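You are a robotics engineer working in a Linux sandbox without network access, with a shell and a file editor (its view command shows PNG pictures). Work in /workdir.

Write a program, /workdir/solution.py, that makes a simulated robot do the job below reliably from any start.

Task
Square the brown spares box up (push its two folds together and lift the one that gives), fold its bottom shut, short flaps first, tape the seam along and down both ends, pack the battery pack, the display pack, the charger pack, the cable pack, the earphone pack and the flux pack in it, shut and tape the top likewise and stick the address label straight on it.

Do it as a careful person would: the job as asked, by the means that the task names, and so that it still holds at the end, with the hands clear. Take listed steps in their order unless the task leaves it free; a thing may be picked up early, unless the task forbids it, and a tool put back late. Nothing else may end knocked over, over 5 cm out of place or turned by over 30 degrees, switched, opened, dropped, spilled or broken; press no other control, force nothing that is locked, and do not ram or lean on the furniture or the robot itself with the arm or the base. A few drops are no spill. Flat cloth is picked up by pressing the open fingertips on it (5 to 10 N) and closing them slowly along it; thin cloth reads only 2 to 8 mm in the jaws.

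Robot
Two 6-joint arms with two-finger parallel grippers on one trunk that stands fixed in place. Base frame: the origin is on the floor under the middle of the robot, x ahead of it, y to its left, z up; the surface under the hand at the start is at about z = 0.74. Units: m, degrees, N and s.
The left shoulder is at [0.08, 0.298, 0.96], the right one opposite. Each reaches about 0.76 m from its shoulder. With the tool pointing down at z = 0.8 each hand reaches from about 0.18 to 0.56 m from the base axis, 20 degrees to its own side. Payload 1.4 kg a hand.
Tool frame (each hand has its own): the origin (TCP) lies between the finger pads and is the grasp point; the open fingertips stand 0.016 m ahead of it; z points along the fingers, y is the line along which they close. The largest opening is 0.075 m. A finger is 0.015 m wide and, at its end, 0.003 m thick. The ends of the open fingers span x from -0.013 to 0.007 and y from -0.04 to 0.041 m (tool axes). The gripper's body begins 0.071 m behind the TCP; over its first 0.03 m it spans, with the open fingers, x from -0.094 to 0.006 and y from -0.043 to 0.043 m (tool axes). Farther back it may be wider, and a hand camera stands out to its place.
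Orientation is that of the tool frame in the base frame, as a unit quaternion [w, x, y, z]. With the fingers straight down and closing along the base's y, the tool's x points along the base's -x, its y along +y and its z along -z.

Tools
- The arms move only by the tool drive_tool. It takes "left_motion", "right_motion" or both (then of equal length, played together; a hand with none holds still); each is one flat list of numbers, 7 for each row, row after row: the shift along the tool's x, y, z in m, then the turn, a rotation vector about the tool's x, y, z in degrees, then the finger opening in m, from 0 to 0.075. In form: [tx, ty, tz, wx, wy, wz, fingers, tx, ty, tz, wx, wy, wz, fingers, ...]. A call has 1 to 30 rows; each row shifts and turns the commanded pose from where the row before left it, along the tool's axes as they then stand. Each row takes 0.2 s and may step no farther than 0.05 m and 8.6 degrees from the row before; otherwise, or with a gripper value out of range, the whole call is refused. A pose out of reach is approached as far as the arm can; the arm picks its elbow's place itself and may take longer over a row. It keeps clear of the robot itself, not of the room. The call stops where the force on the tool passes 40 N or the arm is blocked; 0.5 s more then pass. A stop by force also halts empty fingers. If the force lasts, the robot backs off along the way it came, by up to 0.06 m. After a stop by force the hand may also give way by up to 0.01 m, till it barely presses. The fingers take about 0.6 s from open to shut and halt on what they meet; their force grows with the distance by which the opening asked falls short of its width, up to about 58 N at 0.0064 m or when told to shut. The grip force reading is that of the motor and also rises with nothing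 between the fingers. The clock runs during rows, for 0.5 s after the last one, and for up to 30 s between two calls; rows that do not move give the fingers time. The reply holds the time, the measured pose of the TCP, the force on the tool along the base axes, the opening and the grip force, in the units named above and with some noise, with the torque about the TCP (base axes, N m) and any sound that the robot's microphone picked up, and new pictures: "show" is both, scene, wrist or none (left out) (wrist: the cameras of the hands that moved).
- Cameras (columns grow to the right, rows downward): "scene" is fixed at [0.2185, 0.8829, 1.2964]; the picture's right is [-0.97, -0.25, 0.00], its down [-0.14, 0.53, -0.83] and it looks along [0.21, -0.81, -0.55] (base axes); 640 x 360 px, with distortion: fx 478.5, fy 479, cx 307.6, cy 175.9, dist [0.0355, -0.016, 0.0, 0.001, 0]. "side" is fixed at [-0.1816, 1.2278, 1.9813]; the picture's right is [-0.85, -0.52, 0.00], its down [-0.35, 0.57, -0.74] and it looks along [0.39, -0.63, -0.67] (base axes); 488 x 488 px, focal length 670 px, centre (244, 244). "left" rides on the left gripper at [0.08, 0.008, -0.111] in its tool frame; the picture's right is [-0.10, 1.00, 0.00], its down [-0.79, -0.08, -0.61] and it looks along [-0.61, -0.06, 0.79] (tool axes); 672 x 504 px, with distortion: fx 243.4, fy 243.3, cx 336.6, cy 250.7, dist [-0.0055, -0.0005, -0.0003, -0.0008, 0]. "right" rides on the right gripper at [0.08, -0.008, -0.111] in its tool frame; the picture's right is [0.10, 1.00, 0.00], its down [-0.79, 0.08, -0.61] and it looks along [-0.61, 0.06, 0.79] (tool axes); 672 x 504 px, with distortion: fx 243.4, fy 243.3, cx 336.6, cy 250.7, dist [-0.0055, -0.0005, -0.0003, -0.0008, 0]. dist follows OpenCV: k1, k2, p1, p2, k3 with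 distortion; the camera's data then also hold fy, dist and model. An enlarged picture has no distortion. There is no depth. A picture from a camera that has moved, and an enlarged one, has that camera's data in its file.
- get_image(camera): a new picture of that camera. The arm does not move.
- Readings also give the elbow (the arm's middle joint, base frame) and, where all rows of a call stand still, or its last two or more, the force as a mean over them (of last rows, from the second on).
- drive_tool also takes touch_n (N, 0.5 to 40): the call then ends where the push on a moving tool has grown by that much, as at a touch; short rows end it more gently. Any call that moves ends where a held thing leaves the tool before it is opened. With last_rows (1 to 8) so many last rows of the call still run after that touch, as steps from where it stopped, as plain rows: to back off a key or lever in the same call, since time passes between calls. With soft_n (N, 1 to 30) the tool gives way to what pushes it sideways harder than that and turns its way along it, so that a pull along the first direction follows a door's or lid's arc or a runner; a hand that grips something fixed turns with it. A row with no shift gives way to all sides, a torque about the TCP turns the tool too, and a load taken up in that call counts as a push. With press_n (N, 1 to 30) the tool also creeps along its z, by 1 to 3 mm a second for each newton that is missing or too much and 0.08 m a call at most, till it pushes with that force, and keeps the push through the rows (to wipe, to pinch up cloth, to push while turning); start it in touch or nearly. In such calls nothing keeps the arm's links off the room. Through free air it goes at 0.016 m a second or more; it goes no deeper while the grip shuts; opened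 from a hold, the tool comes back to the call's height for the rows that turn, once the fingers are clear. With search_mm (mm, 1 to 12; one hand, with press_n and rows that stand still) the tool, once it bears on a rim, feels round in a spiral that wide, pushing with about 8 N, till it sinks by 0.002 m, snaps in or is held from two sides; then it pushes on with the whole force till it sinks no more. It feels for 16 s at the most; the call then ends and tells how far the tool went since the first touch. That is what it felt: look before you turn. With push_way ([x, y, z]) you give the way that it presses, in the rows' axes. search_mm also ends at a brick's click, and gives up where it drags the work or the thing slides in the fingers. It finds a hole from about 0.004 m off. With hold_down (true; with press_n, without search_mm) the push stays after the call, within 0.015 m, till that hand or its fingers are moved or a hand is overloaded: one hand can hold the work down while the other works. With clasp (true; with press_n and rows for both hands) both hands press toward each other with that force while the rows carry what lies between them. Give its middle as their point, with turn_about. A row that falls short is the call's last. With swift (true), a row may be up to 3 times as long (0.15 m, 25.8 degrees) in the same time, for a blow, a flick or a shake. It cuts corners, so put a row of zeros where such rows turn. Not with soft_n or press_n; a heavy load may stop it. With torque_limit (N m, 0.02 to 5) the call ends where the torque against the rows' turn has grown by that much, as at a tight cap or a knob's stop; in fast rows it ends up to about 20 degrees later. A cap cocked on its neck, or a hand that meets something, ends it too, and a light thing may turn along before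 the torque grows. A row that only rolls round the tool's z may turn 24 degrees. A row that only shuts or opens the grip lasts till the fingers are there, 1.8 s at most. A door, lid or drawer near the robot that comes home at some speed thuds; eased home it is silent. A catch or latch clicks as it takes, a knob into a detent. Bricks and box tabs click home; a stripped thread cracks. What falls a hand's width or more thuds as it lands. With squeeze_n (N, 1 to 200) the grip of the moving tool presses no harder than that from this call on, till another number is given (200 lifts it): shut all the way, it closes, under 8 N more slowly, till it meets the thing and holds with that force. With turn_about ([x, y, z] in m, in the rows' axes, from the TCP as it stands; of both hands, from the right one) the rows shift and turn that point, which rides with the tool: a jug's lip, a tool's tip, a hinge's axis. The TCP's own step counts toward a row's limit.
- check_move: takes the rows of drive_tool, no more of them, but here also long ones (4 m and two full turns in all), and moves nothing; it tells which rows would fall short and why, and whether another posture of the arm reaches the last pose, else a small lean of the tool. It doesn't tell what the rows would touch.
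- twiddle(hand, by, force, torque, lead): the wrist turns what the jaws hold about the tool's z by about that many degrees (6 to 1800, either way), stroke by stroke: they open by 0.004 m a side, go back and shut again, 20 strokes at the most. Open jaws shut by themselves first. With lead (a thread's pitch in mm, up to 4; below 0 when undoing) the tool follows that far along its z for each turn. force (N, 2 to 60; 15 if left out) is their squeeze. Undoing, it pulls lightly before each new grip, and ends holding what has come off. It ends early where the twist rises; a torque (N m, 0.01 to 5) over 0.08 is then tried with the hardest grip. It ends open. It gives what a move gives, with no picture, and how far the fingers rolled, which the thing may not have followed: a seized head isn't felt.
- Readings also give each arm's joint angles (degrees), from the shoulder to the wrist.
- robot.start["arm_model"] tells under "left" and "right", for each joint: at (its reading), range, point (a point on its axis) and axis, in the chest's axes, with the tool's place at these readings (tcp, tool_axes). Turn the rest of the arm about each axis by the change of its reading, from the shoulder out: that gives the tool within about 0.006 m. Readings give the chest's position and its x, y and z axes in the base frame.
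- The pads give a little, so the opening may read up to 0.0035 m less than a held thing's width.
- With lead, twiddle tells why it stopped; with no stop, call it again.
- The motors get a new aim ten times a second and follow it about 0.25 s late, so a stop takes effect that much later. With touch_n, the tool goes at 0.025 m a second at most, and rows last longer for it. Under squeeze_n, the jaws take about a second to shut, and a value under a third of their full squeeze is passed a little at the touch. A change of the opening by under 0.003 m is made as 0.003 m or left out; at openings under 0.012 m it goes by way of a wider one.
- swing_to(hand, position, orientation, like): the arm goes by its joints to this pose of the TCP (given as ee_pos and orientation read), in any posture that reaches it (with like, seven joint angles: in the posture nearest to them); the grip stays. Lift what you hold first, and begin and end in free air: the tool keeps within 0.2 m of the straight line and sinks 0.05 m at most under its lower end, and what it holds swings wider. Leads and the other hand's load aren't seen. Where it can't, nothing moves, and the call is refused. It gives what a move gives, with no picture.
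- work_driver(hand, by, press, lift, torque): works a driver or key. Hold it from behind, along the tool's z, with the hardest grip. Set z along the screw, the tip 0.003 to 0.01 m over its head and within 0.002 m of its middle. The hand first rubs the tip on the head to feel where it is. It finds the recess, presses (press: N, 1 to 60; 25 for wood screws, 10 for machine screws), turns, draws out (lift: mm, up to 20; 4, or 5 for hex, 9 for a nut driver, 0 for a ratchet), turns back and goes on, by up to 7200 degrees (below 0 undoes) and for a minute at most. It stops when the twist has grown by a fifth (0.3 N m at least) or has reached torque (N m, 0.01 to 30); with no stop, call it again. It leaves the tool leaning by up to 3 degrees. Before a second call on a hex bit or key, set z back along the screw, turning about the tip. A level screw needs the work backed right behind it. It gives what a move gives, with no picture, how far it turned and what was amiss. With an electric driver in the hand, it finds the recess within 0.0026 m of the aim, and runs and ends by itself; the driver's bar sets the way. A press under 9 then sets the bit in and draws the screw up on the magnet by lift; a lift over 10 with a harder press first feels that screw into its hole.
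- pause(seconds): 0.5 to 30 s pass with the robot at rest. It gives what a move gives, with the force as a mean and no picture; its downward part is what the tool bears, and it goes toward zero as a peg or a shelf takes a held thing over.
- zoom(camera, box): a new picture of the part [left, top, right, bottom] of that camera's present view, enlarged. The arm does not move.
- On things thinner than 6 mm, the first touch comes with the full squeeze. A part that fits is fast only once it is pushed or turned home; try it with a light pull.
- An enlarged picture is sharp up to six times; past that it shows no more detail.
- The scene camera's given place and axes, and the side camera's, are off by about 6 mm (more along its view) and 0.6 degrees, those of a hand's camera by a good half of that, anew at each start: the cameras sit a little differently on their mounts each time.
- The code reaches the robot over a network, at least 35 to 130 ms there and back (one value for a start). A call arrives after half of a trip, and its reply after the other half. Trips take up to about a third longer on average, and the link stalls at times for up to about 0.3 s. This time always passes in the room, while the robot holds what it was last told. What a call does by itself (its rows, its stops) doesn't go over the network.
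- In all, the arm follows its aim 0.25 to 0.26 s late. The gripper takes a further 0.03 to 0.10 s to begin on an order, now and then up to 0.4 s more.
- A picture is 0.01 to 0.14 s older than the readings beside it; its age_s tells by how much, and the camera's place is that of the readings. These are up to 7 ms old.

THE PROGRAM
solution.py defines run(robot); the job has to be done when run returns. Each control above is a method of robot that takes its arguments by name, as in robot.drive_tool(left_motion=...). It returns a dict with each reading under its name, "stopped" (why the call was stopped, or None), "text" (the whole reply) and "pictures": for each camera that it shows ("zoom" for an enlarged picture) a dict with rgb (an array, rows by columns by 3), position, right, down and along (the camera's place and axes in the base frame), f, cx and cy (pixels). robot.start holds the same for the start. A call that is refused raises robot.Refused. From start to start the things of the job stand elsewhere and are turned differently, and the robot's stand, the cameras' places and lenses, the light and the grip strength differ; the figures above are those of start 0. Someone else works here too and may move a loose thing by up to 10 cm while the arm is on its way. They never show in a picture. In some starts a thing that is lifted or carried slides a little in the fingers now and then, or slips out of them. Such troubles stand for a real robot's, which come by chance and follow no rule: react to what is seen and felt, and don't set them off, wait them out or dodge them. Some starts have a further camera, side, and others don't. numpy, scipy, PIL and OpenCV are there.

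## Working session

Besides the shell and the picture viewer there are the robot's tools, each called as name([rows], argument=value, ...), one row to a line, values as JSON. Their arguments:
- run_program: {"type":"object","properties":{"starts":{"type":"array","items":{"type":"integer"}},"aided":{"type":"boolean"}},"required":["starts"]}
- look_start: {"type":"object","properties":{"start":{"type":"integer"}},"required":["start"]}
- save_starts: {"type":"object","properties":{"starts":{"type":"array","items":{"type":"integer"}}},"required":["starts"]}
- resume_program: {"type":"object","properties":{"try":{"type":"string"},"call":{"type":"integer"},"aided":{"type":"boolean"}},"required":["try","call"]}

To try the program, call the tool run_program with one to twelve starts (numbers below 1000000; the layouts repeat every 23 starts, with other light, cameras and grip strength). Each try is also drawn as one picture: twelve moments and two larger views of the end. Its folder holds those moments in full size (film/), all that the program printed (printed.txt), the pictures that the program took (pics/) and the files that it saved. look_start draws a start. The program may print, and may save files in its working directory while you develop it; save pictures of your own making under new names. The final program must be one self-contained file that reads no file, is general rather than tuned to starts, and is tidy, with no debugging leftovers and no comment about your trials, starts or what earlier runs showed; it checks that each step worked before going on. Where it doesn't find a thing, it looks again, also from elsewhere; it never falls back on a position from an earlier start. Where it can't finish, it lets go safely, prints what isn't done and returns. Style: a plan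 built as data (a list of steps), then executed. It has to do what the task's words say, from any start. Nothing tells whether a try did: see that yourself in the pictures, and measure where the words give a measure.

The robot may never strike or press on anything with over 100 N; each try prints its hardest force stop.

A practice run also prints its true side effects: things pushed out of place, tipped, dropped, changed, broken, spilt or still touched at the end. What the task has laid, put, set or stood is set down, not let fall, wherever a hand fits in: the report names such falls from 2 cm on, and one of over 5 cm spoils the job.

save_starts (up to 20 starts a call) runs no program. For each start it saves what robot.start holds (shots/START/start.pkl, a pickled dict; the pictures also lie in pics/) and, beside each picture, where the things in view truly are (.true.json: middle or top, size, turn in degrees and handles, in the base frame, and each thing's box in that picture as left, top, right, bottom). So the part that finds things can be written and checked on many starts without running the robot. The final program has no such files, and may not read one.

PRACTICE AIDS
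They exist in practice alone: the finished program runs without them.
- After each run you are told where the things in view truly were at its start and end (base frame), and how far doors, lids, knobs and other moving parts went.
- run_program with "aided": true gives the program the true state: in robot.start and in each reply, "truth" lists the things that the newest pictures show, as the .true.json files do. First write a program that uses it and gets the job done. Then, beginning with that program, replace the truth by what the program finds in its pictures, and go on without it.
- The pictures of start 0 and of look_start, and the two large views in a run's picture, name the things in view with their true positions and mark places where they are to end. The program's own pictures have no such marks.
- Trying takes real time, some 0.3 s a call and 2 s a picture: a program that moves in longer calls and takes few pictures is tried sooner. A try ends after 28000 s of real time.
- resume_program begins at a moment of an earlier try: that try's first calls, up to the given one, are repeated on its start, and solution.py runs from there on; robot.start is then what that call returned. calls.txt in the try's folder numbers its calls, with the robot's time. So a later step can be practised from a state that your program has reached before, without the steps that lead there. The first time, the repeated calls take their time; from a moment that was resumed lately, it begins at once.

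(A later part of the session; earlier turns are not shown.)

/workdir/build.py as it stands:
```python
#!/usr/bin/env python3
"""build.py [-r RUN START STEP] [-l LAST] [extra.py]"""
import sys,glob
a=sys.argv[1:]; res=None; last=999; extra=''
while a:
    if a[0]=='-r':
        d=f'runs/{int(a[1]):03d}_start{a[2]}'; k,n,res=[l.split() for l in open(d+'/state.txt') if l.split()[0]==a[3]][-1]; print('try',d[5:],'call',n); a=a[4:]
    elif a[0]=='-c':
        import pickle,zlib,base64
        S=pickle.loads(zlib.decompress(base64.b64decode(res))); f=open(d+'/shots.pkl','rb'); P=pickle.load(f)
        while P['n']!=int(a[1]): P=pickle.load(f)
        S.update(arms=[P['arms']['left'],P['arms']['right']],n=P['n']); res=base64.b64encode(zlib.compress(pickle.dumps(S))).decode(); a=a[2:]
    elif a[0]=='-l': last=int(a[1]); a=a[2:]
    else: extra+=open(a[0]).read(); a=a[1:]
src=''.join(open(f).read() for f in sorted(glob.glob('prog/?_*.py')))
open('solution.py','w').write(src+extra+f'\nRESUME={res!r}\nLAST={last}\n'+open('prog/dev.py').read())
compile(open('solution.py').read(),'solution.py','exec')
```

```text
Could not move the packs out of the way: it is not where it was.
Not done: move the packs out of the way; square the box up; stand it bottom up; fold the short bottom flaps; lay the tape gun ready; turn the box for taping; fold the long bottom flaps; tape the bottom; turn the box over; stand it for packing; pack the battery pack; pack the display pack; pack the charger pack; pack the cable pack; pack the earphone pack; pack the flux pack; turn the box for its short flaps; fold the short top flaps; turn the box for taping; fold the long top flaps; tape the top; turn the box for the label; put the tape gun back; stick the label on; smooth the label down.

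start 149: the program ran to its end; ended at 1648 s after 1150 calls; force stops 0; side effects: none; picture: runs/108_start149/film.png
truly, at the start (base frame, m): brown spares box middle [0.432, 0.141, 0.742], turned -84.0 degrees; battery pack middle [0.613, 0.34, 0.751], turned -77.0 degrees; brown spares box inside top [0.39, 0.136, 0.818], turned -84.0 degrees; display pack middle [0.408, 0.394, 0.752], turned 54.0 degrees; charger pack middle [0.5, 0.326, 0.758], turned 163.0 degrees; cable pack middle [0.614, 0.166, 0.754], turned 94.0 degrees; earphone pack middle [0.711, 0.288, 0.755], turned -20.0 degrees; flux pack middle [0.646, 0.486, 0.756], turned 111.0 degrees; address label middle [0.673, -0.353, 0.815], turned -82.0 degrees; brown spares box back bottom flap middle [0.362, -0.018, 0.751], turned to 0.0 degrees (shut 90.0, open 0.0); brown spares box back wall middle [0.448, -0.008, 0.751], turned to 178.0 degrees (shut 90.0, open 0.0); brown spares box front bottom flap middle [0.346, 0.131, 0.742], turned to 0.0 degrees (shut 90.0, open 0.0); brown spares box left bottom flap middle [0.346, 0.167, 0.748], turned to 0.0 degrees (shut 90.0, open 0.0); brown spares box left wall middle [0.428, 0.176, 0.748], turned to 2.0 degrees (shut 90.0, open 0.0); brown spares box back top flap middle [0.534, 0.001, 0.751], turned to 0.0 degrees (shut 90.0, open 0.0); brown spares box front top flap middle [0.518, 0.15, 0.742], turned to 0.0 degrees (shut 90.0, open 0.0)
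truly, at the end (base frame, m): brown spares box middle [0.521, 0.012, 0.79], turned -94.0 degrees; battery pack middle [0.478, -0.054, 0.758], turned 86.0 degrees; brown spares box inside top [0.445, 0.017, 0.748], turned -94.0 degrees; display pack middle [0.483, 0.013, 0.756], turned -93.0 degrees; charger pack middle [0.403, 0.024, 0.761], turned 87.0 degrees; cable pack middle [0.478, 0.017, 0.782], turned -91.0 degrees; earphone pack middle [0.397, -0.05, 0.762], turned -96.0 degrees; flux pack middle [0.394, 0.023, 0.795], turned 176.0 degrees; address label middle [0.468, 0.01, 0.84], turned -2.0 degrees; brown spares box left top flap middle [0.45, 0.089, 0.832], turned to 93.2 degrees (shut 90.0, open 0.0); brown spares box left wall middle [0.452, 0.127, 0.79], turned to 88.9 degrees (shut 90.0, open 0.0); brown spares box right top flap middle [0.439, -0.058, 0.834], turned to 90.0 degrees (shut 90.0, open 0.0); brown spares box right wall middle [0.437, -0.096, 0.79], turned to 88.9 degrees (shut 90.0, open 0.0); brown spares box back top flap middle [0.406, 0.017, 0.838], turned to 90.3 degrees (shut 90.0, open 0.0); brown spares box back wall middle [0.368, 0.019, 0.79], turned to 91.1 degrees (shut 90.0, open 0.0); brown spares box left bottom flap middle [0.45, 0.089, 0.746], turned to 90.6 degrees (shut 90.0, open 0.0)
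truly, parts that move: brown spares box back bottom flap turns from 90 (shut) to 0 (open) degrees: 0 at the start, -21.3 to 90.5 on the way, 90 at the end; brown spares box back wall turns from 90 (shut) to 0 (open) degrees: 178 at the start, 45 to 178 on the way, 91.1 at the end; brown spares box front bottom flap turns from 90 (shut) to 0 (open) degrees: 0 at the start, 0 to 90.4 on the way, 90 at the end; brown spares box left bottom flap turns from 90 (shut) to 0 (open) degrees: 0 at the start, 0 to 154.8 on the way, 90.6 at the end; brown spares box left wall turns from 90 (shut) to 0 (open) degrees: 2 at the start, 2 to 135 on the way, 88.9 at the end; brown spares box back top flap turns from 90 (shut) to 0 (open) degrees: 0 at the start, -0.7 to 90.5 on the way, 90.3 at the end; brown spares box front top flap turns from 90 (shut) to 0 (open) degrees: 0 at the start, -0.3 to 90.5 on the way, 90.3 at the end; brown spares box right bottom flap turns from 90 (shut) to 0 (open) degrees: -0 at the start, -0 to 152.7 on the way, 89.7 at the end
The box is packed, taped and labelled.

start 150: the program ran to its end; ended at 1700 s after 1123 calls; force stops 0; side effects: none; picture: runs/108_start150/film.png
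truly, at the start (base frame, m): brown spares box middle [0.317, 0.166, 0.742], turned -85.0 degrees; battery pack middle [0.385, 0.516, 0.751], turned 157.0 degrees; brown spares box inside top [0.275, 0.163, 0.818], turned -85.0 degrees; display pack middle [0.605, 0.454, 0.752], turned -148.0 degrees; charger pack middle [0.411, 0.372, 0.758], turned 83.0 degrees; cable pack middle [0.555, 0.154, 0.754], turned -22.0 degrees; earphone pack middle [0.569, 0.302, 0.755], turned 152.0 degrees; flux pack middle [0.527, 0.069, 0.756], turned 2.0 degrees; address label middle [0.509, -0.354, 0.815], turned -93.0 degrees; brown spares box left bottom flap middle [0.232, 0.194, 0.748], turned to 0.0 degrees (shut 90.0, open 0.0); brown spares box left wall middle [0.314, 0.201, 0.748], turned to 2.0 degrees (shut 90.0, open 0.0); brown spares box front bottom flap middle [0.231, 0.159, 0.742], turned to 0.0 degrees (shut 90.0, open 0.0); label feeder middle [0.535, -0.355, 0.777], turned -93.0 degrees; brown spares box left top flap middle [0.396, 0.209, 0.748], turned to 0.0 degrees (shut 90.0, open 0.0); brown spares box front top flap middle [0.403, 0.174, 0.742], turned to 0.0 degrees (shut 90.0, open 0.0); red tape gun middle [0.489, -0.195, 0.769], turned 7.0 degrees
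truly, at the end (base frame, m): brown spares box middle [0.482, 0.014, 0.79], turned -93.0 degrees; battery pack middle [0.44, -0.052, 0.758], turned -93.0 degrees; brown spares box inside top [0.405, 0.018, 0.748], turned -93.0 degrees; display pack middle [0.444, 0.02, 0.756], turned 88.0 degrees; charger pack middle [0.362, 0.03, 0.761], turned 87.0 degrees; cable pack middle [0.435, 0.017, 0.782], turned -93.0 degrees; earphone pack middle [0.357, -0.048, 0.762], turned -94.0 degrees; flux pack middle [0.356, 0.029, 0.795], turned -3.0 degrees; address label middle [0.43, 0.018, 0.84], turned -5.0 degrees; brown spares box left top flap middle [0.41, 0.09, 0.832], turned to 93.2 degrees (shut 90.0, open 0.0); brown spares box left wall middle [0.411, 0.128, 0.79], turned to 89.1 degrees (shut 90.0, open 0.0); brown spares box right top flap middle [0.401, -0.057, 0.834], turned to 90.0 degrees (shut 90.0, open 0.0); brown spares box right wall middle [0.399, -0.095, 0.79], turned to 89.1 degrees (shut 90.0, open 0.0); brown spares box back top flap middle [0.367, 0.018, 0.838], turned to 90.3 degrees (shut 90.0, open 0.0); red tape gun middle [0.495, -0.196, 0.769], turned 6.0 degrees; label feeder middle [0.535, -0.355, 0.777], turned -93.0 degrees
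truly, parts that move: brown spares box left bottom flap turns from 90 (shut) to 0 (open) degrees: 0 at the start, 0 to 154.4 on the way, 90.4 at the end; brown spares box left wall turns from 90 (shut) to 0 (open) degrees: 2 at the start, 2 to 135 on the way, 89.1 at the end; brown spares box front bottom flap turns from 90 (shut) to 0 (open) degrees: 0 at the start, -1 to 90.5 on the way, 90 at the end; brown spares box left top flap turns from 90 (shut) to 0 (open) degrees: 0 at the start, 0 to 153.9 on the way, 93.2 at the end; brown spares box front top flap turns from 90 (shut) to 0 (open) degrees: 0 at the start, -0.6 to 90.5 on the way, 90.3 at the end; brown spares box right wall turns from 90 (shut) to 0 (open) degrees: 2 at the start, 2 to 135 on the way, 89.1 at the end; brown spares box right bottom flap turns from 90 (shut) to 0 (open) degrees: -0 at the start, -0 to 151.9 on the way, 89.7 at the end; brown spares box back wall turns from 90 (shut) to 0 (open) degrees: 178 at the start, 45 to 178 on the way, 90.9 at the end
The box is packed, taped and labelled.

start 151: the program ran to its end; ended at 1878 s after 1241 calls; force stops 0; side effects: none; picture: runs/108_start151/film.png
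truly, at the start (base frame, m): brown spares box middle [0.46, 0.155, 0.742], turned -90.0 degrees; battery pack middle [0.339, 0.511, 0.751], turned 112.0 degrees; brown spares box inside top [0.418, 0.155, 0.818], turned -90.0 degrees; display pack middle [0.388, 0.356, 0.752], turned 147.0 degrees; charger pack middle [0.68, 0.431, 0.758], turned 176.0 degrees; cable pack middle [0.633, 0.246, 0.754], turned -120.0 degrees; earphone pack middle [0.625, 0.511, 0.755], turned -71.0 degrees; flux pack middle [0.575, 0.415, 0.756], turned -140.0 degrees; address label middle [0.595, -0.347, 0.815], turned -90.0 degrees; brown spares box back bottom flap middle [0.374, 0.005, 0.751], turned to 0.0 degrees (shut 90.0, open 0.0); brown spares box right bottom flap middle [0.378, -0.03, 0.744], turned to -0.0 degrees (shut 90.0, open 0.0); brown spares box back wall middle [0.46, 0.005, 0.751], turned to 178.0 degrees (shut 90.0, open 0.0); brown spares box front bottom flap middle [0.374, 0.155, 0.742], turned to 0.0 degrees (shut 90.0, open 0.0); brown spares box left bottom flap middle [0.378, 0.19, 0.748], turned to 0.0 degrees (shut 90.0, open 0.0); brown spares box back top flap middle [0.546, 0.005, 0.751], turned to 0.0 degrees (shut 90.0, open 0.0); brown spares box left wall middle [0.46, 0.19, 0.748], turned to 2.0 degrees (shut 90.0, open 0.0)
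truly, at the end (base frame, m): brown spares box middle [0.493, 0.015, 0.79], turned -94.0 degrees; battery pack middle [0.451, -0.051, 0.758], turned -94.0 degrees; brown spares box inside top [0.417, 0.02, 0.748], turned -94.0 degrees; display pack middle [0.456, 0.018, 0.756], turned -94.0 degrees; charger pack middle [0.381, 0.03, 0.761], turned 86.0 degrees; cable pack middle [0.45, 0.022, 0.782], turned 86.0 degrees; earphone pack middle [0.369, -0.044, 0.762], turned -95.0 degrees; flux pack middle [0.367, 0.031, 0.795], turned 86.0 degrees; address label middle [0.443, 0.015, 0.84], turned -5.0 degrees; brown spares box left top flap middle [0.422, 0.092, 0.832], turned to 93.2 degrees (shut 90.0, open 0.0); brown spares box left wall middle [0.424, 0.131, 0.79], turned to 88.9 degrees (shut 90.0, open 0.0); brown spares box right top flap middle [0.411, -0.055, 0.834], turned to 90.0 degrees (shut 90.0, open 0.0); brown spares box right wall middle [0.409, -0.093, 0.79], turned to 88.9 degrees (shut 90.0, open 0.0); brown spares box back top flap middle [0.378, 0.02, 0.838], turned to 90.3 degrees (shut 90.0, open 0.0); red tape gun middle [0.492, -0.2, 0.769], turned 1.0 degrees; brown spares box back wall middle [0.34, 0.023, 0.79], turned to 91.1 degrees (shut 90.0, open 0.0)
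truly, parts that move: brown spares box back bottom flap turns from 90 (shut) to 0 (open) degrees: 0 at the start, -18.5 to 90.5 on the way, 90 at the end; brown spares box right bottom flap turns from 90 (shut) to 0 (open) degrees: -0 at the start, -0 to 153.4 on the way, 89.7 at the end; brown spares box back wall turns from 90 (shut) to 0 (open) degrees: 178 at the start, 45 to 178 on the way, 91.1 at the end; brown spares box front bottom flap turns from 90 (shut) to 0 (open) degrees: 0 at the start, 0 to 90.5 on the way, 90 at the end; brown spares box left bottom flap turns from 90 (shut) to 0 (open) degrees: 0 at the start, 0 to 155.2 on the way, 90.7 at the end; brown spares box back top flap turns from 90 (shut) to 0 (open) degrees: 0 at the start, -0.9 to 90.5 on the way, 90.3 at the end; brown spares box left wall turns from 90 (shut) to 0 (open) degrees: 2 at the start, 2 to 135 on the way, 88.9 at the end; brown spares box right wall turns from 90 (shut) to 0 (open) degrees: 2 at the start, 2 to 135 on the way, 88.9 at the end
The box is packed, taped and labelled.

start 152: the program ran to its end; ended at 1537 s after 1061 calls; force stops 0; side effects: none; picture: runs/108_start152/film.png
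truly, at the start (base frame, m): brown spares box middle [0.488, 0.125, 0.742], turned -71.0 degrees; battery pack middle [0.342, 0.348, 0.751], turned 138.0 degrees; brown spares box inside top [0.448, 0.112, 0.818], turned -71.0 degrees; display pack middle [0.436, 0.552, 0.752], turned -14.0 degrees; charger pack middle [0.561, 0.31, 0.758], turned 115.0 degrees; cable pack middle [0.7, 0.348, 0.754], turned -23.0 degrees; earphone pack middle [0.658, 0.217, 0.755], turned -105.0 degrees; flux pack middle [0.465, 0.403, 0.756], turned 120.0 degrees; address label middle [0.717, -0.316, 0.815], turned -119.0 degrees; brown spares box back bottom flap middle [0.455, -0.045, 0.751], turned to 0.0 degrees (shut 90.0, open 0.0); brown spares box left bottom flap middle [0.399, 0.132, 0.748], turned to 0.0 degrees (shut 90.0, open 0.0); brown spares box front bottom flap middle [0.406, 0.097, 0.742], turned to 0.0 degrees (shut 90.0, open 0.0); brown spares box left wall middle [0.477, 0.159, 0.748], turned to 2.0 degrees (shut 90.0, open 0.0); brown spares box right bottom flap middle [0.47, -0.076, 0.744], turned to -0.0 degrees (shut 90.0, open 0.0); brown spares box left top flap middle [0.555, 0.185, 0.748], turned to 0.0 degrees (shut 90.0, open 0.0); brown spares box back wall middle [0.537, -0.016, 0.751], turned to 178.0 degrees (shut 90.0, open 0.0)
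truly, at the end (base frame, m): brown spares box middle [0.492, 0.017, 0.79], turned -95.0 degrees; battery pack middle [0.448, -0.05, 0.758], turned -95.0 degrees; brown spares box inside top [0.416, 0.023, 0.748], turned -95.0 degrees; display pack middle [0.454, 0.019, 0.756], turned 86.0 degrees; charger pack middle [0.372, 0.032, 0.761], turned 86.0 degrees; cable pack middle [0.444, 0.023, 0.782], turned 84.0 degrees; earphone pack middle [0.364, -0.041, 0.762], turned -96.0 degrees; flux pack middle [0.365, 0.033, 0.795], turned 84.0 degrees; address label middle [0.438, 0.017, 0.84], turned -5.0 degrees; brown spares box left top flap middle [0.422, 0.095, 0.832], turned to 93.4 degrees (shut 90.0, open 0.0); brown spares box left wall middle [0.425, 0.133, 0.79], turned to 89.0 degrees (shut 90.0, open 0.0); brown spares box right wall middle [0.406, -0.09, 0.79], turned to 89.0 degrees (shut 90.0, open 0.0); brown spares box right top flap middle [0.409, -0.052, 0.834], turned to 90.0 degrees (shut 90.0, open 0.0); brown spares box back top flap middle [0.377, 0.024, 0.838], turned to 90.3 degrees (shut 90.0, open 0.0); red tape gun middle [0.487, -0.203, 0.769], turned -1.0 degrees; brown spares box back wall middle [0.339, 0.027, 0.79], turned to 91.0 degrees (shut 90.0, open 0.0)
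truly, parts that move: brown spares box back bottom flap turns from 90 (shut) to 0 (open) degrees: 0 at the start, -19.1 to 90.5 on the way, 90 at the end; brown spares box left bottom flap turns from 90 (shut) to 0 (open) degrees: 0 at the start, 0 to 154.3 on the way, 90.2 at the end; brown spares box front bottom flap turns from 90 (shut) to 0 (open) degrees: 0 at the start, -0.5 to 90.4 on the way, 90 at the end; brown spares box left wall turns from 90 (shut) to 0 (open) degrees: 2 at the start, 2 to 135 on the way, 89 at the end; brown spares box right bottom flap turns from 90 (shut) to 0 (open) degrees: -0 at the start, -0 to 154 on the way, 89.8 at the end; brown spares box left top flap turns from 90 (shut) to 0 (open) degrees: 0 at the start, 0 to 154.1 on the way, 93.4 at the end; brown spares box back wall turns from 90 (shut) to 0 (open) degrees: 178 at the start, 45 to 178 on the way, 91 at the end; brown spares box front top flap turns from 90 (shut) to 0 (open) degrees: 0 at the start, -0.3 to 90.5 on the way, 90.3 at the end
The box is packed, taped and labelled.

start 153: the program ran to its end; ended at 134 s after 73 calls; force stops 0; side effects: none; picture: runs/108_start153/film.png
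truly, at the start (base frame, m): brown spares box middle [0.291, 0.045, 0.742], turned -82.0 degrees; battery pack middle [0.225, 0.256, 0.751], turned 152.0 degrees; brown spares box inside top [0.25, 0.039, 0.818], turned -82.0 degrees; display pack middle [0.292, 0.354, 0.752], turned -86.0 degrees; charger pack middle [0.503, 0.237, 0.758], turned 2.0 degrees; cable pack middle [0.375, 0.263, 0.754], turned -150.0 degrees; earphone pack middle [0.554, 0.403, 0.755], turned -114.0 degrees; flux pack middle [0.473, 0.057, 0.756], turned -135.0 degrees; address label middle [0.622, -0.381, 0.815], turned -114.0 degrees; brown spares box left wall middle [0.286, 0.08, 0.748], turned to 2.0 degrees (shut 90.0, open 0.0); brown spares box front bottom flap middle [0.206, 0.032, 0.742], turned to 0.0 degrees (shut 90.0, open 0.0); brown spares box back wall middle [0.313, -0.104, 0.751], turned to 178.0 degrees (shut 90.0, open 0.0); brown spares box left bottom flap middle [0.205, 0.068, 0.748], turned to 0.0 degrees (shut 90.0, open 0.0); brown spares box back bottom flap middle [0.227, -0.116, 0.751], turned to 0.0 degrees (shut 90.0, open 0.0); brown spares box front top flap middle [0.377, 0.057, 0.742], turned to 0.0 degrees (shut 90.0, open 0.0); brown spares box left top flap middle [0.368, 0.091, 0.748], turned to 0.0 degrees (shut 90.0, open 0.0)
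truly, at the end (base frame, m): brown spares box middle [0.291, 0.045, 0.742], turned -82.0 degrees; battery pack middle [0.225, 0.256, 0.751], turned 152.0 degrees; brown spares box inside top [0.25, 0.039, 0.818], turned -82.0 degrees; display pack middle [0.292, 0.354, 0.752], turned -86.0 degrees; charger pack middle [0.503, 0.237, 0.758], turned 2.0 degrees; cable pack middle [0.375, 0.263, 0.754], turned -150.0 degrees; earphone pack middle [0.554, 0.403, 0.755], turned -114.0 degrees; flux pack middle [0.473, 0.057, 0.756], turned -135.0 degrees; address label middle [0.622, -0.381, 0.815], turned -114.0 degrees; red tape gun middle [0.375, -0.305, 0.769], turned 23.0 degrees; brown spares box right bottom flap middle [0.236, -0.15, 0.744], turned to -0.0 degrees (shut 90.0, open 0.0); brown spares box right wall middle [0.318, -0.139, 0.744], turned to 2.0 degrees (shut 90.0, open 0.0); brown spares box back wall middle [0.313, -0.104, 0.751], turned to 178.0 degrees (shut 90.0, open 0.0); brown spares box back bottom flap middle [0.227, -0.116, 0.751], turned to 0.0 degrees (shut 90.0, open 0.0); brown spares box right top flap middle [0.399, -0.127, 0.744], turned to -0.0 degrees (shut 90.0, open 0.0); brown spares box left wall middle [0.286, 0.08, 0.748], turned to 2.0 degrees (shut 90.0, open 0.0)
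truly, parts that move: brown spares box left wall turns from 90 (shut) to 0 (open) degrees: 2 at the start, 2 to 2 on the way, 2 at the end; brown spares box front bottom flap turns from 90 (shut) to 0 (open) degrees: 0 at the start, 0 to 0 on the way, 0 at the end; brown spares box back wall turns from 90 (shut) to 0 (open) degrees: 178 at the start, 178 to 178 on the way, 178 at the end; brown spares box left bottom flap turns from 90 (shut) to 0 (open) degrees: 0 at the start, 0 to 0 on the way, 0 at the end; brown spares box back bottom flap turns from 90 (shut) to 0 (open) degrees: 0 at the start, 0 to 0 on the way, 0 at the end; brown spares box front top flap turns from 90 (shut) to 0 (open) degrees: 0 at the start, 0 to 0 on the way, 0 at the end; brown spares box left top flap turns from 90 (shut) to 0 (open) degrees: 0 at the start, 0 to 0 on the way, 0 at the end; brown spares box right top flap turns from 90 (shut) to 0 (open) degrees: -0 at the start, -0 to -0 on the way, -0 at the end
Could not find the other things: the tape gun, the label or a pack was not found.
Not done: find the other things; move the packs out of the way; square the box up; stand it bottom up; fold the short bottom flaps; lay the tape gun ready; turn the box for taping; fold the long bottom flaps; tape the bottom; turn the box over; stand it for packing; pack the battery pack; pack the display pack; pack the charger pack; pack the cable pack; pack the earphone pack; pack the flux pack; turn the box for its short flaps; fold the short top flaps; turn the box for taping; fold the long top flaps; tape the top; turn the box for the label; put the tape gun back; stick the label on; smooth the label down.

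start 154: the program ran to its end; ended at 1644 s after 1073 calls; force stops 0; side effects: none; picture: runs/108_start154/film.png
truly, at the start (base frame, m): brown spares box middle [0.34, 0.038, 0.742], turned -90.0 degrees; battery pack middle [0.419, 0.266, 0.751], turned -164.0 degrees; brown spares box inside top [0.298, 0.038, 0.818], turned -90.0 degrees; display pack middle [0.363, 0.381, 0.752], turned -40.0 degrees; charger pack middle [0.622, 0.206, 0.758], turned -156.0 degrees; cable pack middle [0.57, 0.333, 0.754], turned -157.0 degrees; earphone pack middle [0.513, 0.203, 0.755], turned 99.0 degrees; flux pack middle [0.326, 0.277, 0.756], turned -9.0 degrees; address label middle [0.569, -0.453, 0.815], turned -94.0 degrees; brown spares box back bottom flap middle [0.254, -0.113, 0.751], turned to 0.0 degrees (shut 90.0, open 0.0); brown spares box front bottom flap middle [0.253, 0.037, 0.742], turned to 0.0 degrees (shut 90.0, open 0.0); brown spares box left bottom flap middle [0.257, 0.072, 0.748], turned to 0.0 degrees (shut 90.0, open 0.0); brown spares box back wall middle [0.341, -0.112, 0.751], turned to 178.0 degrees (shut 90.0, open 0.0); brown spares box left wall middle [0.339, 0.073, 0.748], turned to 2.0 degrees (shut 90.0, open 0.0); brown spares box back top flap middle [0.427, -0.111, 0.751], turned to 0.0 degrees (shut 90.0, open 0.0); brown spares box front top flap middle [0.426, 0.039, 0.742], turned to 0.0 degrees (shut 90.0, open 0.0)
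truly, at the end (base frame, m): brown spares box middle [0.476, 0.011, 0.79], turned -95.0 degrees; battery pack middle [0.431, -0.058, 0.758], turned 85.0 degrees; brown spares box inside top [0.4, 0.018, 0.748], turned -95.0 degrees; display pack middle [0.437, 0.011, 0.756], turned 86.0 degrees; charger pack middle [0.357, 0.027, 0.761], turned -97.0 degrees; cable pack middle [0.43, 0.014, 0.782], turned -95.0 degrees; earphone pack middle [0.348, -0.046, 0.762], turned 83.0 degrees; flux pack middle [0.35, 0.027, 0.795], turned -6.0 degrees; address label middle [0.421, 0.016, 0.84], turned -3.0 degrees; brown spares box left top flap middle [0.407, 0.09, 0.832], turned to 93.2 degrees (shut 90.0, open 0.0); brown spares box left wall middle [0.41, 0.128, 0.79], turned to 88.9 degrees (shut 90.0, open 0.0); brown spares box right top flap middle [0.392, -0.057, 0.834], turned to 90.0 degrees (shut 90.0, open 0.0); brown spares box right wall middle [0.389, -0.095, 0.79], turned to 88.9 degrees (shut 90.0, open 0.0); red tape gun middle [0.447, -0.312, 0.769], turned -1.0 degrees; brown spares box back top flap middle [0.361, 0.019, 0.838], turned to 90.3 degrees (shut 90.0, open 0.0); brown spares box back wall middle [0.323, 0.022, 0.79], turned to 91.1 degrees (shut 90.0, open 0.0)
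truly, parts that move: brown spares box back bottom flap turns from 90 (shut) to 0 (open) degrees: 0 at the start, -16.4 to 90.4 on the way, 90 at the end; brown spares box front bottom flap turns from 90 (shut) to 0 (open) degrees: 0 at the start, -0.6 to 90.4 on the way, 90 at the end; brown spares box left bottom flap turns from 90 (shut) to 0 (open) degrees: 0 at the start, 0 to 155 on the way, 90.7 at the end; brown spares box back wall turns from 90 (shut) to 0 (open) degrees: 178 at the start, 45 to 178 on the way, 91.1 at the end; brown spares box left wall turns from 90 (shut) to 0 (open) degrees: 2 at the start, 2 to 135 on the way, 88.9 at the end; brown spares box back top flap turns from 90 (shut) to 0 (open) degrees: 0 at the start, -0.4 to 90.5 on the way, 90.3 at the end; brown spares box front top flap turns from 90 (shut) to 0 (open) degrees: 0 at the start, -0.4 to 90.5 on the way, 90.3 at the end; brown spares box left top flap turns from 90 (shut) to 0 (open) degrees: 0 at the start, 0 to 153.9 on the way, 93.2 at the end
The box is packed, taped and labelled.

start 155: the program ran to its end; ended at 1638 s after 1108 calls; force stops 0; side effects: none; picture: runs/108_start155/film.png
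truly, at the start (base frame, m): brown spares box middle [0.321, 0.142, 0.742], turned -90.0 degrees; battery pack middle [0.205, 0.386, 0.751], turned 101.0 degrees; brown spares box inside top [0.279, 0.142, 0.818], turned -90.0 degrees; display pack middle [0.535, 0.414, 0.752], turned -12.0 degrees; charger pack middle [0.33, 0.335, 0.758], turned -167.0 degrees; cable pack middle [0.312, 0.49, 0.754], turned -54.0 degrees; earphone pack middle [0.505, 0.163, 0.755], turned -76.0 degrees; flux pack middle [0.496, 0.296, 0.756], turned -151.0 degrees; address label middle [0.473, -0.356, 0.815], turned -89.0 degrees; brown spares box back bottom flap middle [0.234, -0.008, 0.751], turned to 0.0 degrees (shut 90.0, open 0.0); brown spares box back wall middle [0.32, -0.008, 0.751], turned to 178.0 degrees (shut 90.0, open 0.0); brown spares box front bottom flap middle [0.234, 0.142, 0.742], turned to 0.0 degrees (shut 90.0, open 0.0); brown spares box back top flap middle [0.407, -0.009, 0.751], turned to 0.0 degrees (shut 90.0, open 0.0); brown spares box left bottom flap middle [0.238, 0.177, 0.748], turned to 0.0 degrees (shut 90.0, open 0.0); brown spares box left wall middle [0.321, 0.177, 0.748], turned to 2.0 degrees (shut 90.0, open 0.0); brown spares box front top flap middle [0.407, 0.141, 0.742], turned to 0.0 degrees (shut 90.0, open 0.0)
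truly, at the end (base frame, m): brown spares box middle [0.485, 0.012, 0.79], turned -94.0 degrees; battery pack middle [0.441, -0.055, 0.758], turned -95.0 degrees; display pack middle [0.447, 0.015, 0.756], turned -94.0 degrees; charger pack middle [0.365, 0.028, 0.761], turned -93.0 degrees; cable pack middle [0.437, 0.016, 0.782], turned 87.0 degrees; earphone pack middle [0.357, -0.045, 0.762], turned -95.0 degrees; flux pack middle [0.357, 0.027, 0.795], turned -95.0 degrees; address label middle [0.432, 0.009, 0.84], turned -5.0 degrees; red tape gun middle [0.367, -0.204, 0.769], turned 1.0 degrees; brown spares box left top flap middle [0.414, 0.089, 0.832], turned to 93.5 degrees (shut 90.0, open 0.0); brown spares box left wall middle [0.416, 0.128, 0.79], turned to 88.9 degrees (shut 90.0, open 0.0); brown spares box right top flap middle [0.402, -0.057, 0.834], turned to 90.0 degrees (shut 90.0, open 0.0); brown spares box right wall middle [0.4, -0.096, 0.79], turned to 88.9 degrees (shut 90.0, open 0.0); label feeder middle [0.499, -0.355, 0.777], turned -89.0 degrees; brown spares box back top flap middle [0.37, 0.018, 0.838], turned to 90.2 degrees (shut 90.0, open 0.0); brown spares box back wall middle [0.331, 0.02, 0.79], turned to 91.1 degrees (shut 90.0, open 0.0)
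truly, parts that move: brown spares box back bottom flap turns from 90 (shut) to 0 (open) degrees: 0 at the start, -18.4 to 90.5 on the way, 90 at the end; brown spares box back wall turns from 90 (shut) to 0 (open) degrees: 178 at the start, 45 to 178 on the way, 91.1 at the end; brown spares box front bottom flap turns from 90 (shut) to 0 (open) degrees: 0 at the start, -1.5 to 90.4 on the way, 90 at the end; brown spares box back top flap turns from 90 (shut) to 0 (open) degrees: 0 at the start, -0.4 to 90.4 on the way, 90.2 at the end; brown spares box left bottom flap turns from 90 (shut) to 0 (open) degrees: 0 at the start, 0 to 154.9 on the way, 90.7 at the end; brown spares box left wall turns from 90 (shut) to 0 (open) degrees: 2 at the start, 2 to 135 on the way, 88.9 at the end; brown spares box front top flap turns from 90 (shut) to 0 (open) degrees: 0 at the start, -0.3 to 90.5 on the way, 90.3 at the end; brown spares box left top flap turns from 90 (shut) to 0 (open) degrees: 0 at the start, 0 to 154.3 on the way, 93.5 at the end
The box is packed, taped and labelled.

start 156: the program ran to its end; ended at 1625 s after 1101 calls; force stops 0; side effects: none; picture: runs/108_start156/film.png
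truly, at the start (base frame, m): brown spares box middle [0.331, 0.179, 0.742], turned -78.0 degrees; battery pack middle [0.613, 0.398, 0.751], turned 153.0 degrees; brown spares box inside top [0.29, 0.17, 0.818], turned -78.0 degrees; display pack middle [0.381, 0.57, 0.752], turned 115.0 degrees; charger pack middle [0.61, 0.12, 0.758], turned 86.0 degrees; cable pack middle [0.426, 0.386, 0.754], turned 50.0 degrees; earphone pack middle [0.519, 0.471, 0.755], turned 93.0 degrees; flux pack middle [0.537, 0.207, 0.756], turned 111.0 degrees; address label middle [0.548, -0.346, 0.815], turned -91.0 degrees; brown spares box back bottom flap middle [0.279, 0.014, 0.751], turned to 0.0 degrees (shut 90.0, open 0.0); brown spares box back wall middle [0.363, 0.033, 0.751], turned to 178.0 degrees (shut 90.0, open 0.0); brown spares box front bottom flap middle [0.247, 0.161, 0.742], turned to 0.0 degrees (shut 90.0, open 0.0); brown spares box back top flap middle [0.448, 0.052, 0.751], turned to 0.0 degrees (shut 90.0, open 0.0); brown spares box left bottom flap middle [0.243, 0.196, 0.748], turned to 0.0 degrees (shut 90.0, open 0.0); brown spares box left wall middle [0.323, 0.214, 0.748], turned to 2.0 degrees (shut 90.0, open 0.0); red tape gun middle [0.408, -0.179, 0.769], turned 3.0 degrees
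truly, at the end (base frame, m): brown spares box middle [0.482, 0.018, 0.79], turned -93.0 degrees; battery pack middle [0.44, -0.051, 0.758], turned -93.0 degrees; brown spares box inside top [0.405, 0.021, 0.748], turned -93.0 degrees; display pack middle [0.444, 0.019, 0.756], turned -92.0 degrees; charger pack middle [0.363, 0.032, 0.761], turned 88.0 degrees; cable pack middle [0.436, 0.024, 0.782], turned -92.0 degrees; earphone pack middle [0.356, -0.043, 0.762], turned 86.0 degrees; flux pack middle [0.357, 0.031, 0.795], turned 177.0 degrees; address label middle [0.43, 0.019, 0.84], turned -4.0 degrees; brown spares box left top flap middle [0.409, 0.094, 0.832], turned to 93.4 degrees (shut 90.0, open 0.0); red tape gun middle [0.41, -0.184, 0.769], turned 2.0 degrees; brown spares box left wall middle [0.41, 0.132, 0.79], turned to 89.0 degrees (shut 90.0, open 0.0); brown spares box right top flap middle [0.401, -0.053, 0.834], turned to 90.0 degrees (shut 90.0, open 0.0); brown spares box right wall middle [0.4, -0.092, 0.79], turned to 89.0 degrees (shut 90.0, open 0.0); brown spares box back top flap middle [0.366, 0.021, 0.838], turned to 90.3 degrees (shut 90.0, open 0.0); brown spares box back wall middle [0.328, 0.022, 0.79], turned to 91.0 degrees (shut 90.0, open 0.0)
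truly, parts that move: brown spares box back bottom flap turns from 90 (shut) to 0 (open) degrees: 0 at the start, -23.6 to 90.5 on the way, 90 at the end; brown spares box back wall turns from 90 (shut) to 0 (open) degrees: 178 at the start, 45 to 178 on the way, 91 at the end; brown spares box front bottom flap turns from 90 (shut) to 0 (open) degrees: 0 at the start, -0.5 to 90.4 on the way, 90 at the end; brown spares box back top flap turns from 90 (shut) to 0 (open) degrees: 0 at the start, -0.9 to 90.5 on the way, 90.3 at the end; brown spares box left bottom flap turns from 90 (shut) to 0 (open) degrees: 0 at the start, 0 to 154.4 on the way, 90.4 at the end; brown spares box left wall turns from 90 (shut) to 0 (open) degrees: 2 at the start, 2 to 135 on the way, 89 at the end; brown spares box left top flap turns from 90 (shut) to 0 (open) degrees: 0 at the start, 0 to 154.1 on the way, 93.4 at the end; brown spares box right bottom flap turns from 90 (shut) to 0 (open) degrees: -0 at the start, -0 to 153.2 on the way, 89.8 at the end
The box is packed, taped and labelled.

start 157: the program ran to its end; ended at 1712 s after 1151 calls; force stops 0; side effects: none; picture: runs/108_start157/film.png
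truly, at the start (base frame, m): brown spares box middle [0.457, 0.089, 0.742], turned -102.0 degrees; battery pack middle [0.352, 0.382, 0.751], turned 25.0 degrees; brown spares box inside top [0.416, 0.098, 0.818], turned -102.0 degrees; display pack middle [0.696, 0.367, 0.752], turned -104.0 degrees; charger pack middle [0.586, 0.338, 0.758], turned -12.0 degrees; cable pack middle [0.678, 0.253, 0.754], turned -96.0 degrees; earphone pack middle [0.453, 0.357, 0.755], turned 148.0 degrees; flux pack middle [0.476, 0.267, 0.756], turned 133.0 degrees; address label middle [0.624, -0.401, 0.815], turned -93.0 degrees; brown spares box back bottom flap middle [0.34, -0.039, 0.751], turned to 0.0 degrees (shut 90.0, open 0.0); brown spares box back wall middle [0.425, -0.058, 0.751], turned to 178.0 degrees (shut 90.0, open 0.0); brown spares box front bottom flap middle [0.372, 0.107, 0.742], turned to 0.0 degrees (shut 90.0, open 0.0); brown spares box left bottom flap middle [0.384, 0.14, 0.748], turned to 0.0 degrees (shut 90.0, open 0.0); brown spares box back top flap middle [0.509, -0.076, 0.751], turned to 0.0 degrees (shut 90.0, open 0.0); brown spares box left wall middle [0.464, 0.123, 0.748], turned to 2.0 degrees (shut 90.0, open 0.0); brown spares box front top flap middle [0.541, 0.07, 0.742], turned to 0.0 degrees (shut 90.0, open 0.0)
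truly, at the end (base frame, m): brown spares box middle [0.483, 0.012, 0.79], turned -94.0 degrees; battery pack middle [0.44, -0.053, 0.758], turned -94.0 degrees; brown spares box inside top [0.407, 0.018, 0.748], turned -94.0 degrees; display pack middle [0.445, 0.016, 0.756], turned 86.0 degrees; charger pack middle [0.371, 0.028, 0.761], turned 86.0 degrees; cable pack middle [0.443, 0.017, 0.782], turned 86.0 degrees; earphone pack middle [0.358, -0.045, 0.762], turned 85.0 degrees; flux pack middle [0.359, 0.03, 0.795], turned -94.0 degrees; address label middle [0.431, 0.016, 0.84], turned -6.0 degrees; brown spares box left top flap middle [0.413, 0.09, 0.832], turned to 92.7 degrees (shut 90.0, open 0.0); brown spares box left wall middle [0.415, 0.128, 0.79], turned to 89.0 degrees (shut 90.0, open 0.0); brown spares box right top flap middle [0.401, -0.057, 0.834], turned to 90.0 degrees (shut 90.0, open 0.0); brown spares box right wall middle [0.398, -0.095, 0.79], turned to 89.0 degrees (shut 90.0, open 0.0); brown spares box back top flap middle [0.368, 0.018, 0.838], turned to 90.3 degrees (shut 90.0, open 0.0); brown spares box back wall middle [0.33, 0.021, 0.79], turned to 91.0 degrees (shut 90.0, open 0.0); brown spares box left bottom flap middle [0.413, 0.09, 0.746], turned to 90.0 degrees (shut 90.0, open 0.0)
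truly, parts that move: brown spares box back bottom flap turns from 90 (shut) to 0 (open) degrees: 0 at the start, -17.5 to 90.4 on the way, 90 at the end; brown spares box back wall turns from 90 (shut) to 0 (open) degrees: 178 at the start, 45 to 178 on the way, 91 at the end; brown spares box front bottom flap turns from 90 (shut) to 0 (open) degrees: 0 at the start, 0 to 90.4 on the way, 90 at the end; brown spares box left bottom flap turns from 90 (shut) to 0 (open) degrees: 0 at the start, 0 to 153.6 on the way, 90 at the end; brown spares box back top flap turns from 90 (shut) to 0 (open) degrees: 0 at the start, -0.5 to 90.4 on the way, 90.3 at the end; brown spares box left wall turns from 90 (shut) to 0 (open) degrees: 2 at the start, 2 to 135 on the way, 89 at the end; brown spares box front top flap turns from 90 (shut) to 0 (open) degrees: 0 at the start, -0.3 to 90.5 on the way, 90.3 at the end; brown spares box right bottom flap turns from 90 (shut) to 0 (open) degrees: -0 at the start, -0 to 153.9 on the way, 89.8 at the end
The box is packed, taped and labelled.
```

```bash
cd /workdir && cat tmp/q.py; ls runs/108_start153/pics | head -8; ls runs/108_start153/pics | wc -l; cat runs/108_start153/pics/$(ls runs/108_start153/pics | grep left.json | tail -1) | tr -d ' \n' | cut -c1-600; echo; sed -n '48,117p' runs/108_start148/calls.txt | cut -c1-110 | awk '{printf "%s | ", $0} NR%3==0{print ""}' | cut -c1-250
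```

```text
#!/usr/bin/env python3
"""q.py RUN START cols width n1,n2,... [crop l,t,r,b]"""
import sys,glob
from PIL import Image, ImageDraw
run,start,cols,W=sys.argv[1],sys.argv[2],int(sys.argv[3]),int(sys.argv[4])
fs=[]
for n in sys.argv[5].split(','):
    if '-' in n:
        a,b=n.split('-')
        for k in range(int(a),int(b)+1): fs+=sorted(glob.glob(f'runs/{int(run):03d}_start{start}/pics/{k:03d}_*.png'))
    else: fs+=sorted(glob.glob(f'runs/{int(run):03d}_start{start}/pics/{int(n):03d}_*.png'))
ims=[Image.open(f).convert('RGB') for f in fs]
if len(sys.argv)>6: ims=[a.crop(tuple(map(int,sys.argv[6].split(',')))) for a in ims]
H=int(ims[0].size[1]*W/ims[0].size[0])
im=Image.new('RGB',(cols*W,((len(ims)+cols-1)//cols)*H))
for i,(f,a) in enumerate(zip(fs,ims)):
    im.paste(a.resize((W,H),Image.LANCZOS),((i%cols)*W,(i//cols)*H))
    ImageDraw.Draw(im).text(((i%cols)*W+3,(i//cols)*H+3),f.split('/')[-1][:-4],fill='red')
im.save('tmp/m.png'); print(len(ims))
000_left.json
000_left.png
000_right.json
000_right.png
000_scene.json
000_scene.png
000_side.json
000_side.png
92
{"position":[0.337,0.0819,1.1733],"right":[-0.6032,0.7117,-0.36],"down":[0.194,0.5688,0.7993],"along":[0.7737,0.4124,-0.4811],"f":243.4,"cx":336.6,"cy":250.7,"fy":243.3,"dist":[-0.0055,-0.0005,-0.0003,-0.0008,0],"model":"radial","age_s":0.036}

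48 85.1 s get_image | 49 90.4 s drive_tool | 50 90.4 s get_image | 
51 90.5 s get_image | 52 106.5 s drive_tool | 53 106.5 s get_image | 
54 111.3 s drive_tool | 55 111.4 s get_image | 56 114.6 s drive_tool | 
57 115.3 s swing_to | 58 116.5 s drive_tool | 59 117.5 s drive_tool | 
60 118.5 s drive_tool | 61 118.6 s get_image | 62 119.8 s drive_tool | 
63 122.3 s drive_tool | 64 123.5 s drive_tool | 65 125.5 s drive_tool | 
66 132.1 s drive_tool | 67 132.9 s drive_tool | 68 133.7 s swing_to | 
69 134.8 s drive_tool | 70 136.0 s drive_tool | 71 137.2 s drive_tool | 
72 139.2 s drive_tool | 73 141.6 s drive_tool | 74 141.7 s get_image | 
75 144.3 s drive_tool | 76 144.3 s get_image | 77 148.1 s drive_tool | 
78 148.1 s get_image | 79 151.0 s drive_tool | 80 151.1 s get_image | 
81 155.2 s drive_tool | 82 155.9 s swing_to | 83 157.1 s drive_tool | 
84 158.1 s drive_tool | 85 159.1 s drive_tool | 86 159.2 s get_image | 
87 160.4 s drive_tool | 88 162.8 s drive_tool | 89 163.9 s drive_tool | 
90 165.9 s drive_tool | 91 169.1 s drive_tool | 92 170.3 s drive_tool | 
93 172.5 s drive_tool | 94 172.6 s get_image | 95 175.6 s drive_tool | 
96 175.6 s get_image | 97 178.5 s drive_tool | 98 178.6 s get_image | 
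99 181.0 s drive_tool | 100 181.0 s get_image | 101 184.8 s drive_tool | 
102 184.8 s get_image | 103 187.4 s drive_tool | 104 187.5 s get_image | 
105 194.1 s drive_tool | 106 194.1 s get_image | 107 197.4 s drive_tool | 
108 197.4 s get_image | 109 202.0 s drive_tool | 110 202.0 s get_image | 
111 204.3 s drive_tool | 112 204.3 s get_image | 113 206.9 s drive_tool | 
114 208.5 s drive_tool | 115 212.7 s drive_tool | 116 213.5 s swing_to | 
117 214.3 s swing_to | 
```

```bash
cd /workdir && python3 tmp/q.py 108 148 4 330 36-43 && cp tmp/m.png tmp/m2.png && python3 tmp/q.py 108 153 3 440 25-30
```

```text
4
3
```

View /workdir/tmp/m2.png

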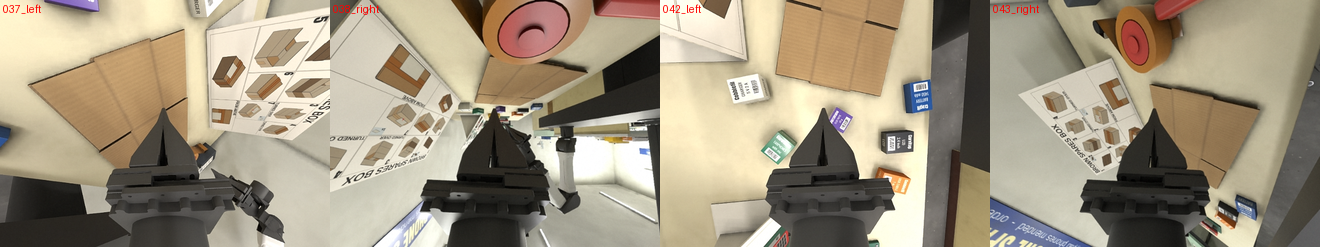

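View /workdir/tmp/m.png

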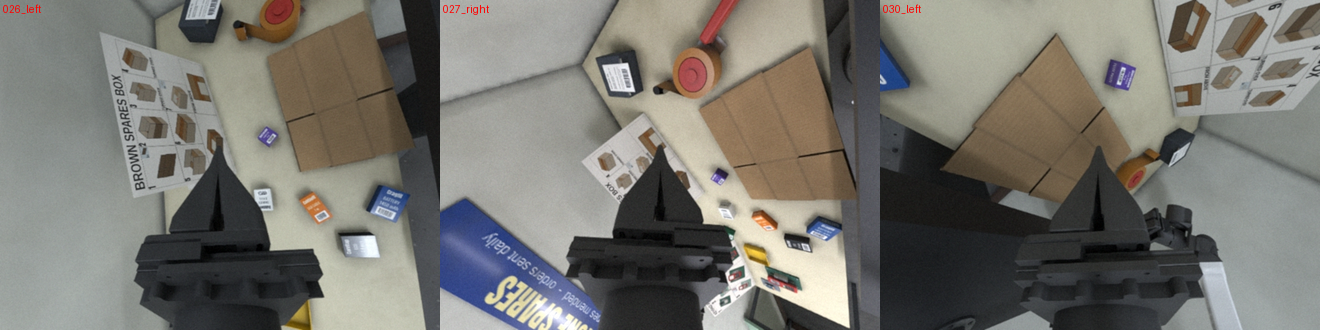

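```bash
cd /workdir && python3 tmp/q.py 108 148 4 330 86-106 && ./build.py -l 2
```

```text
5
```

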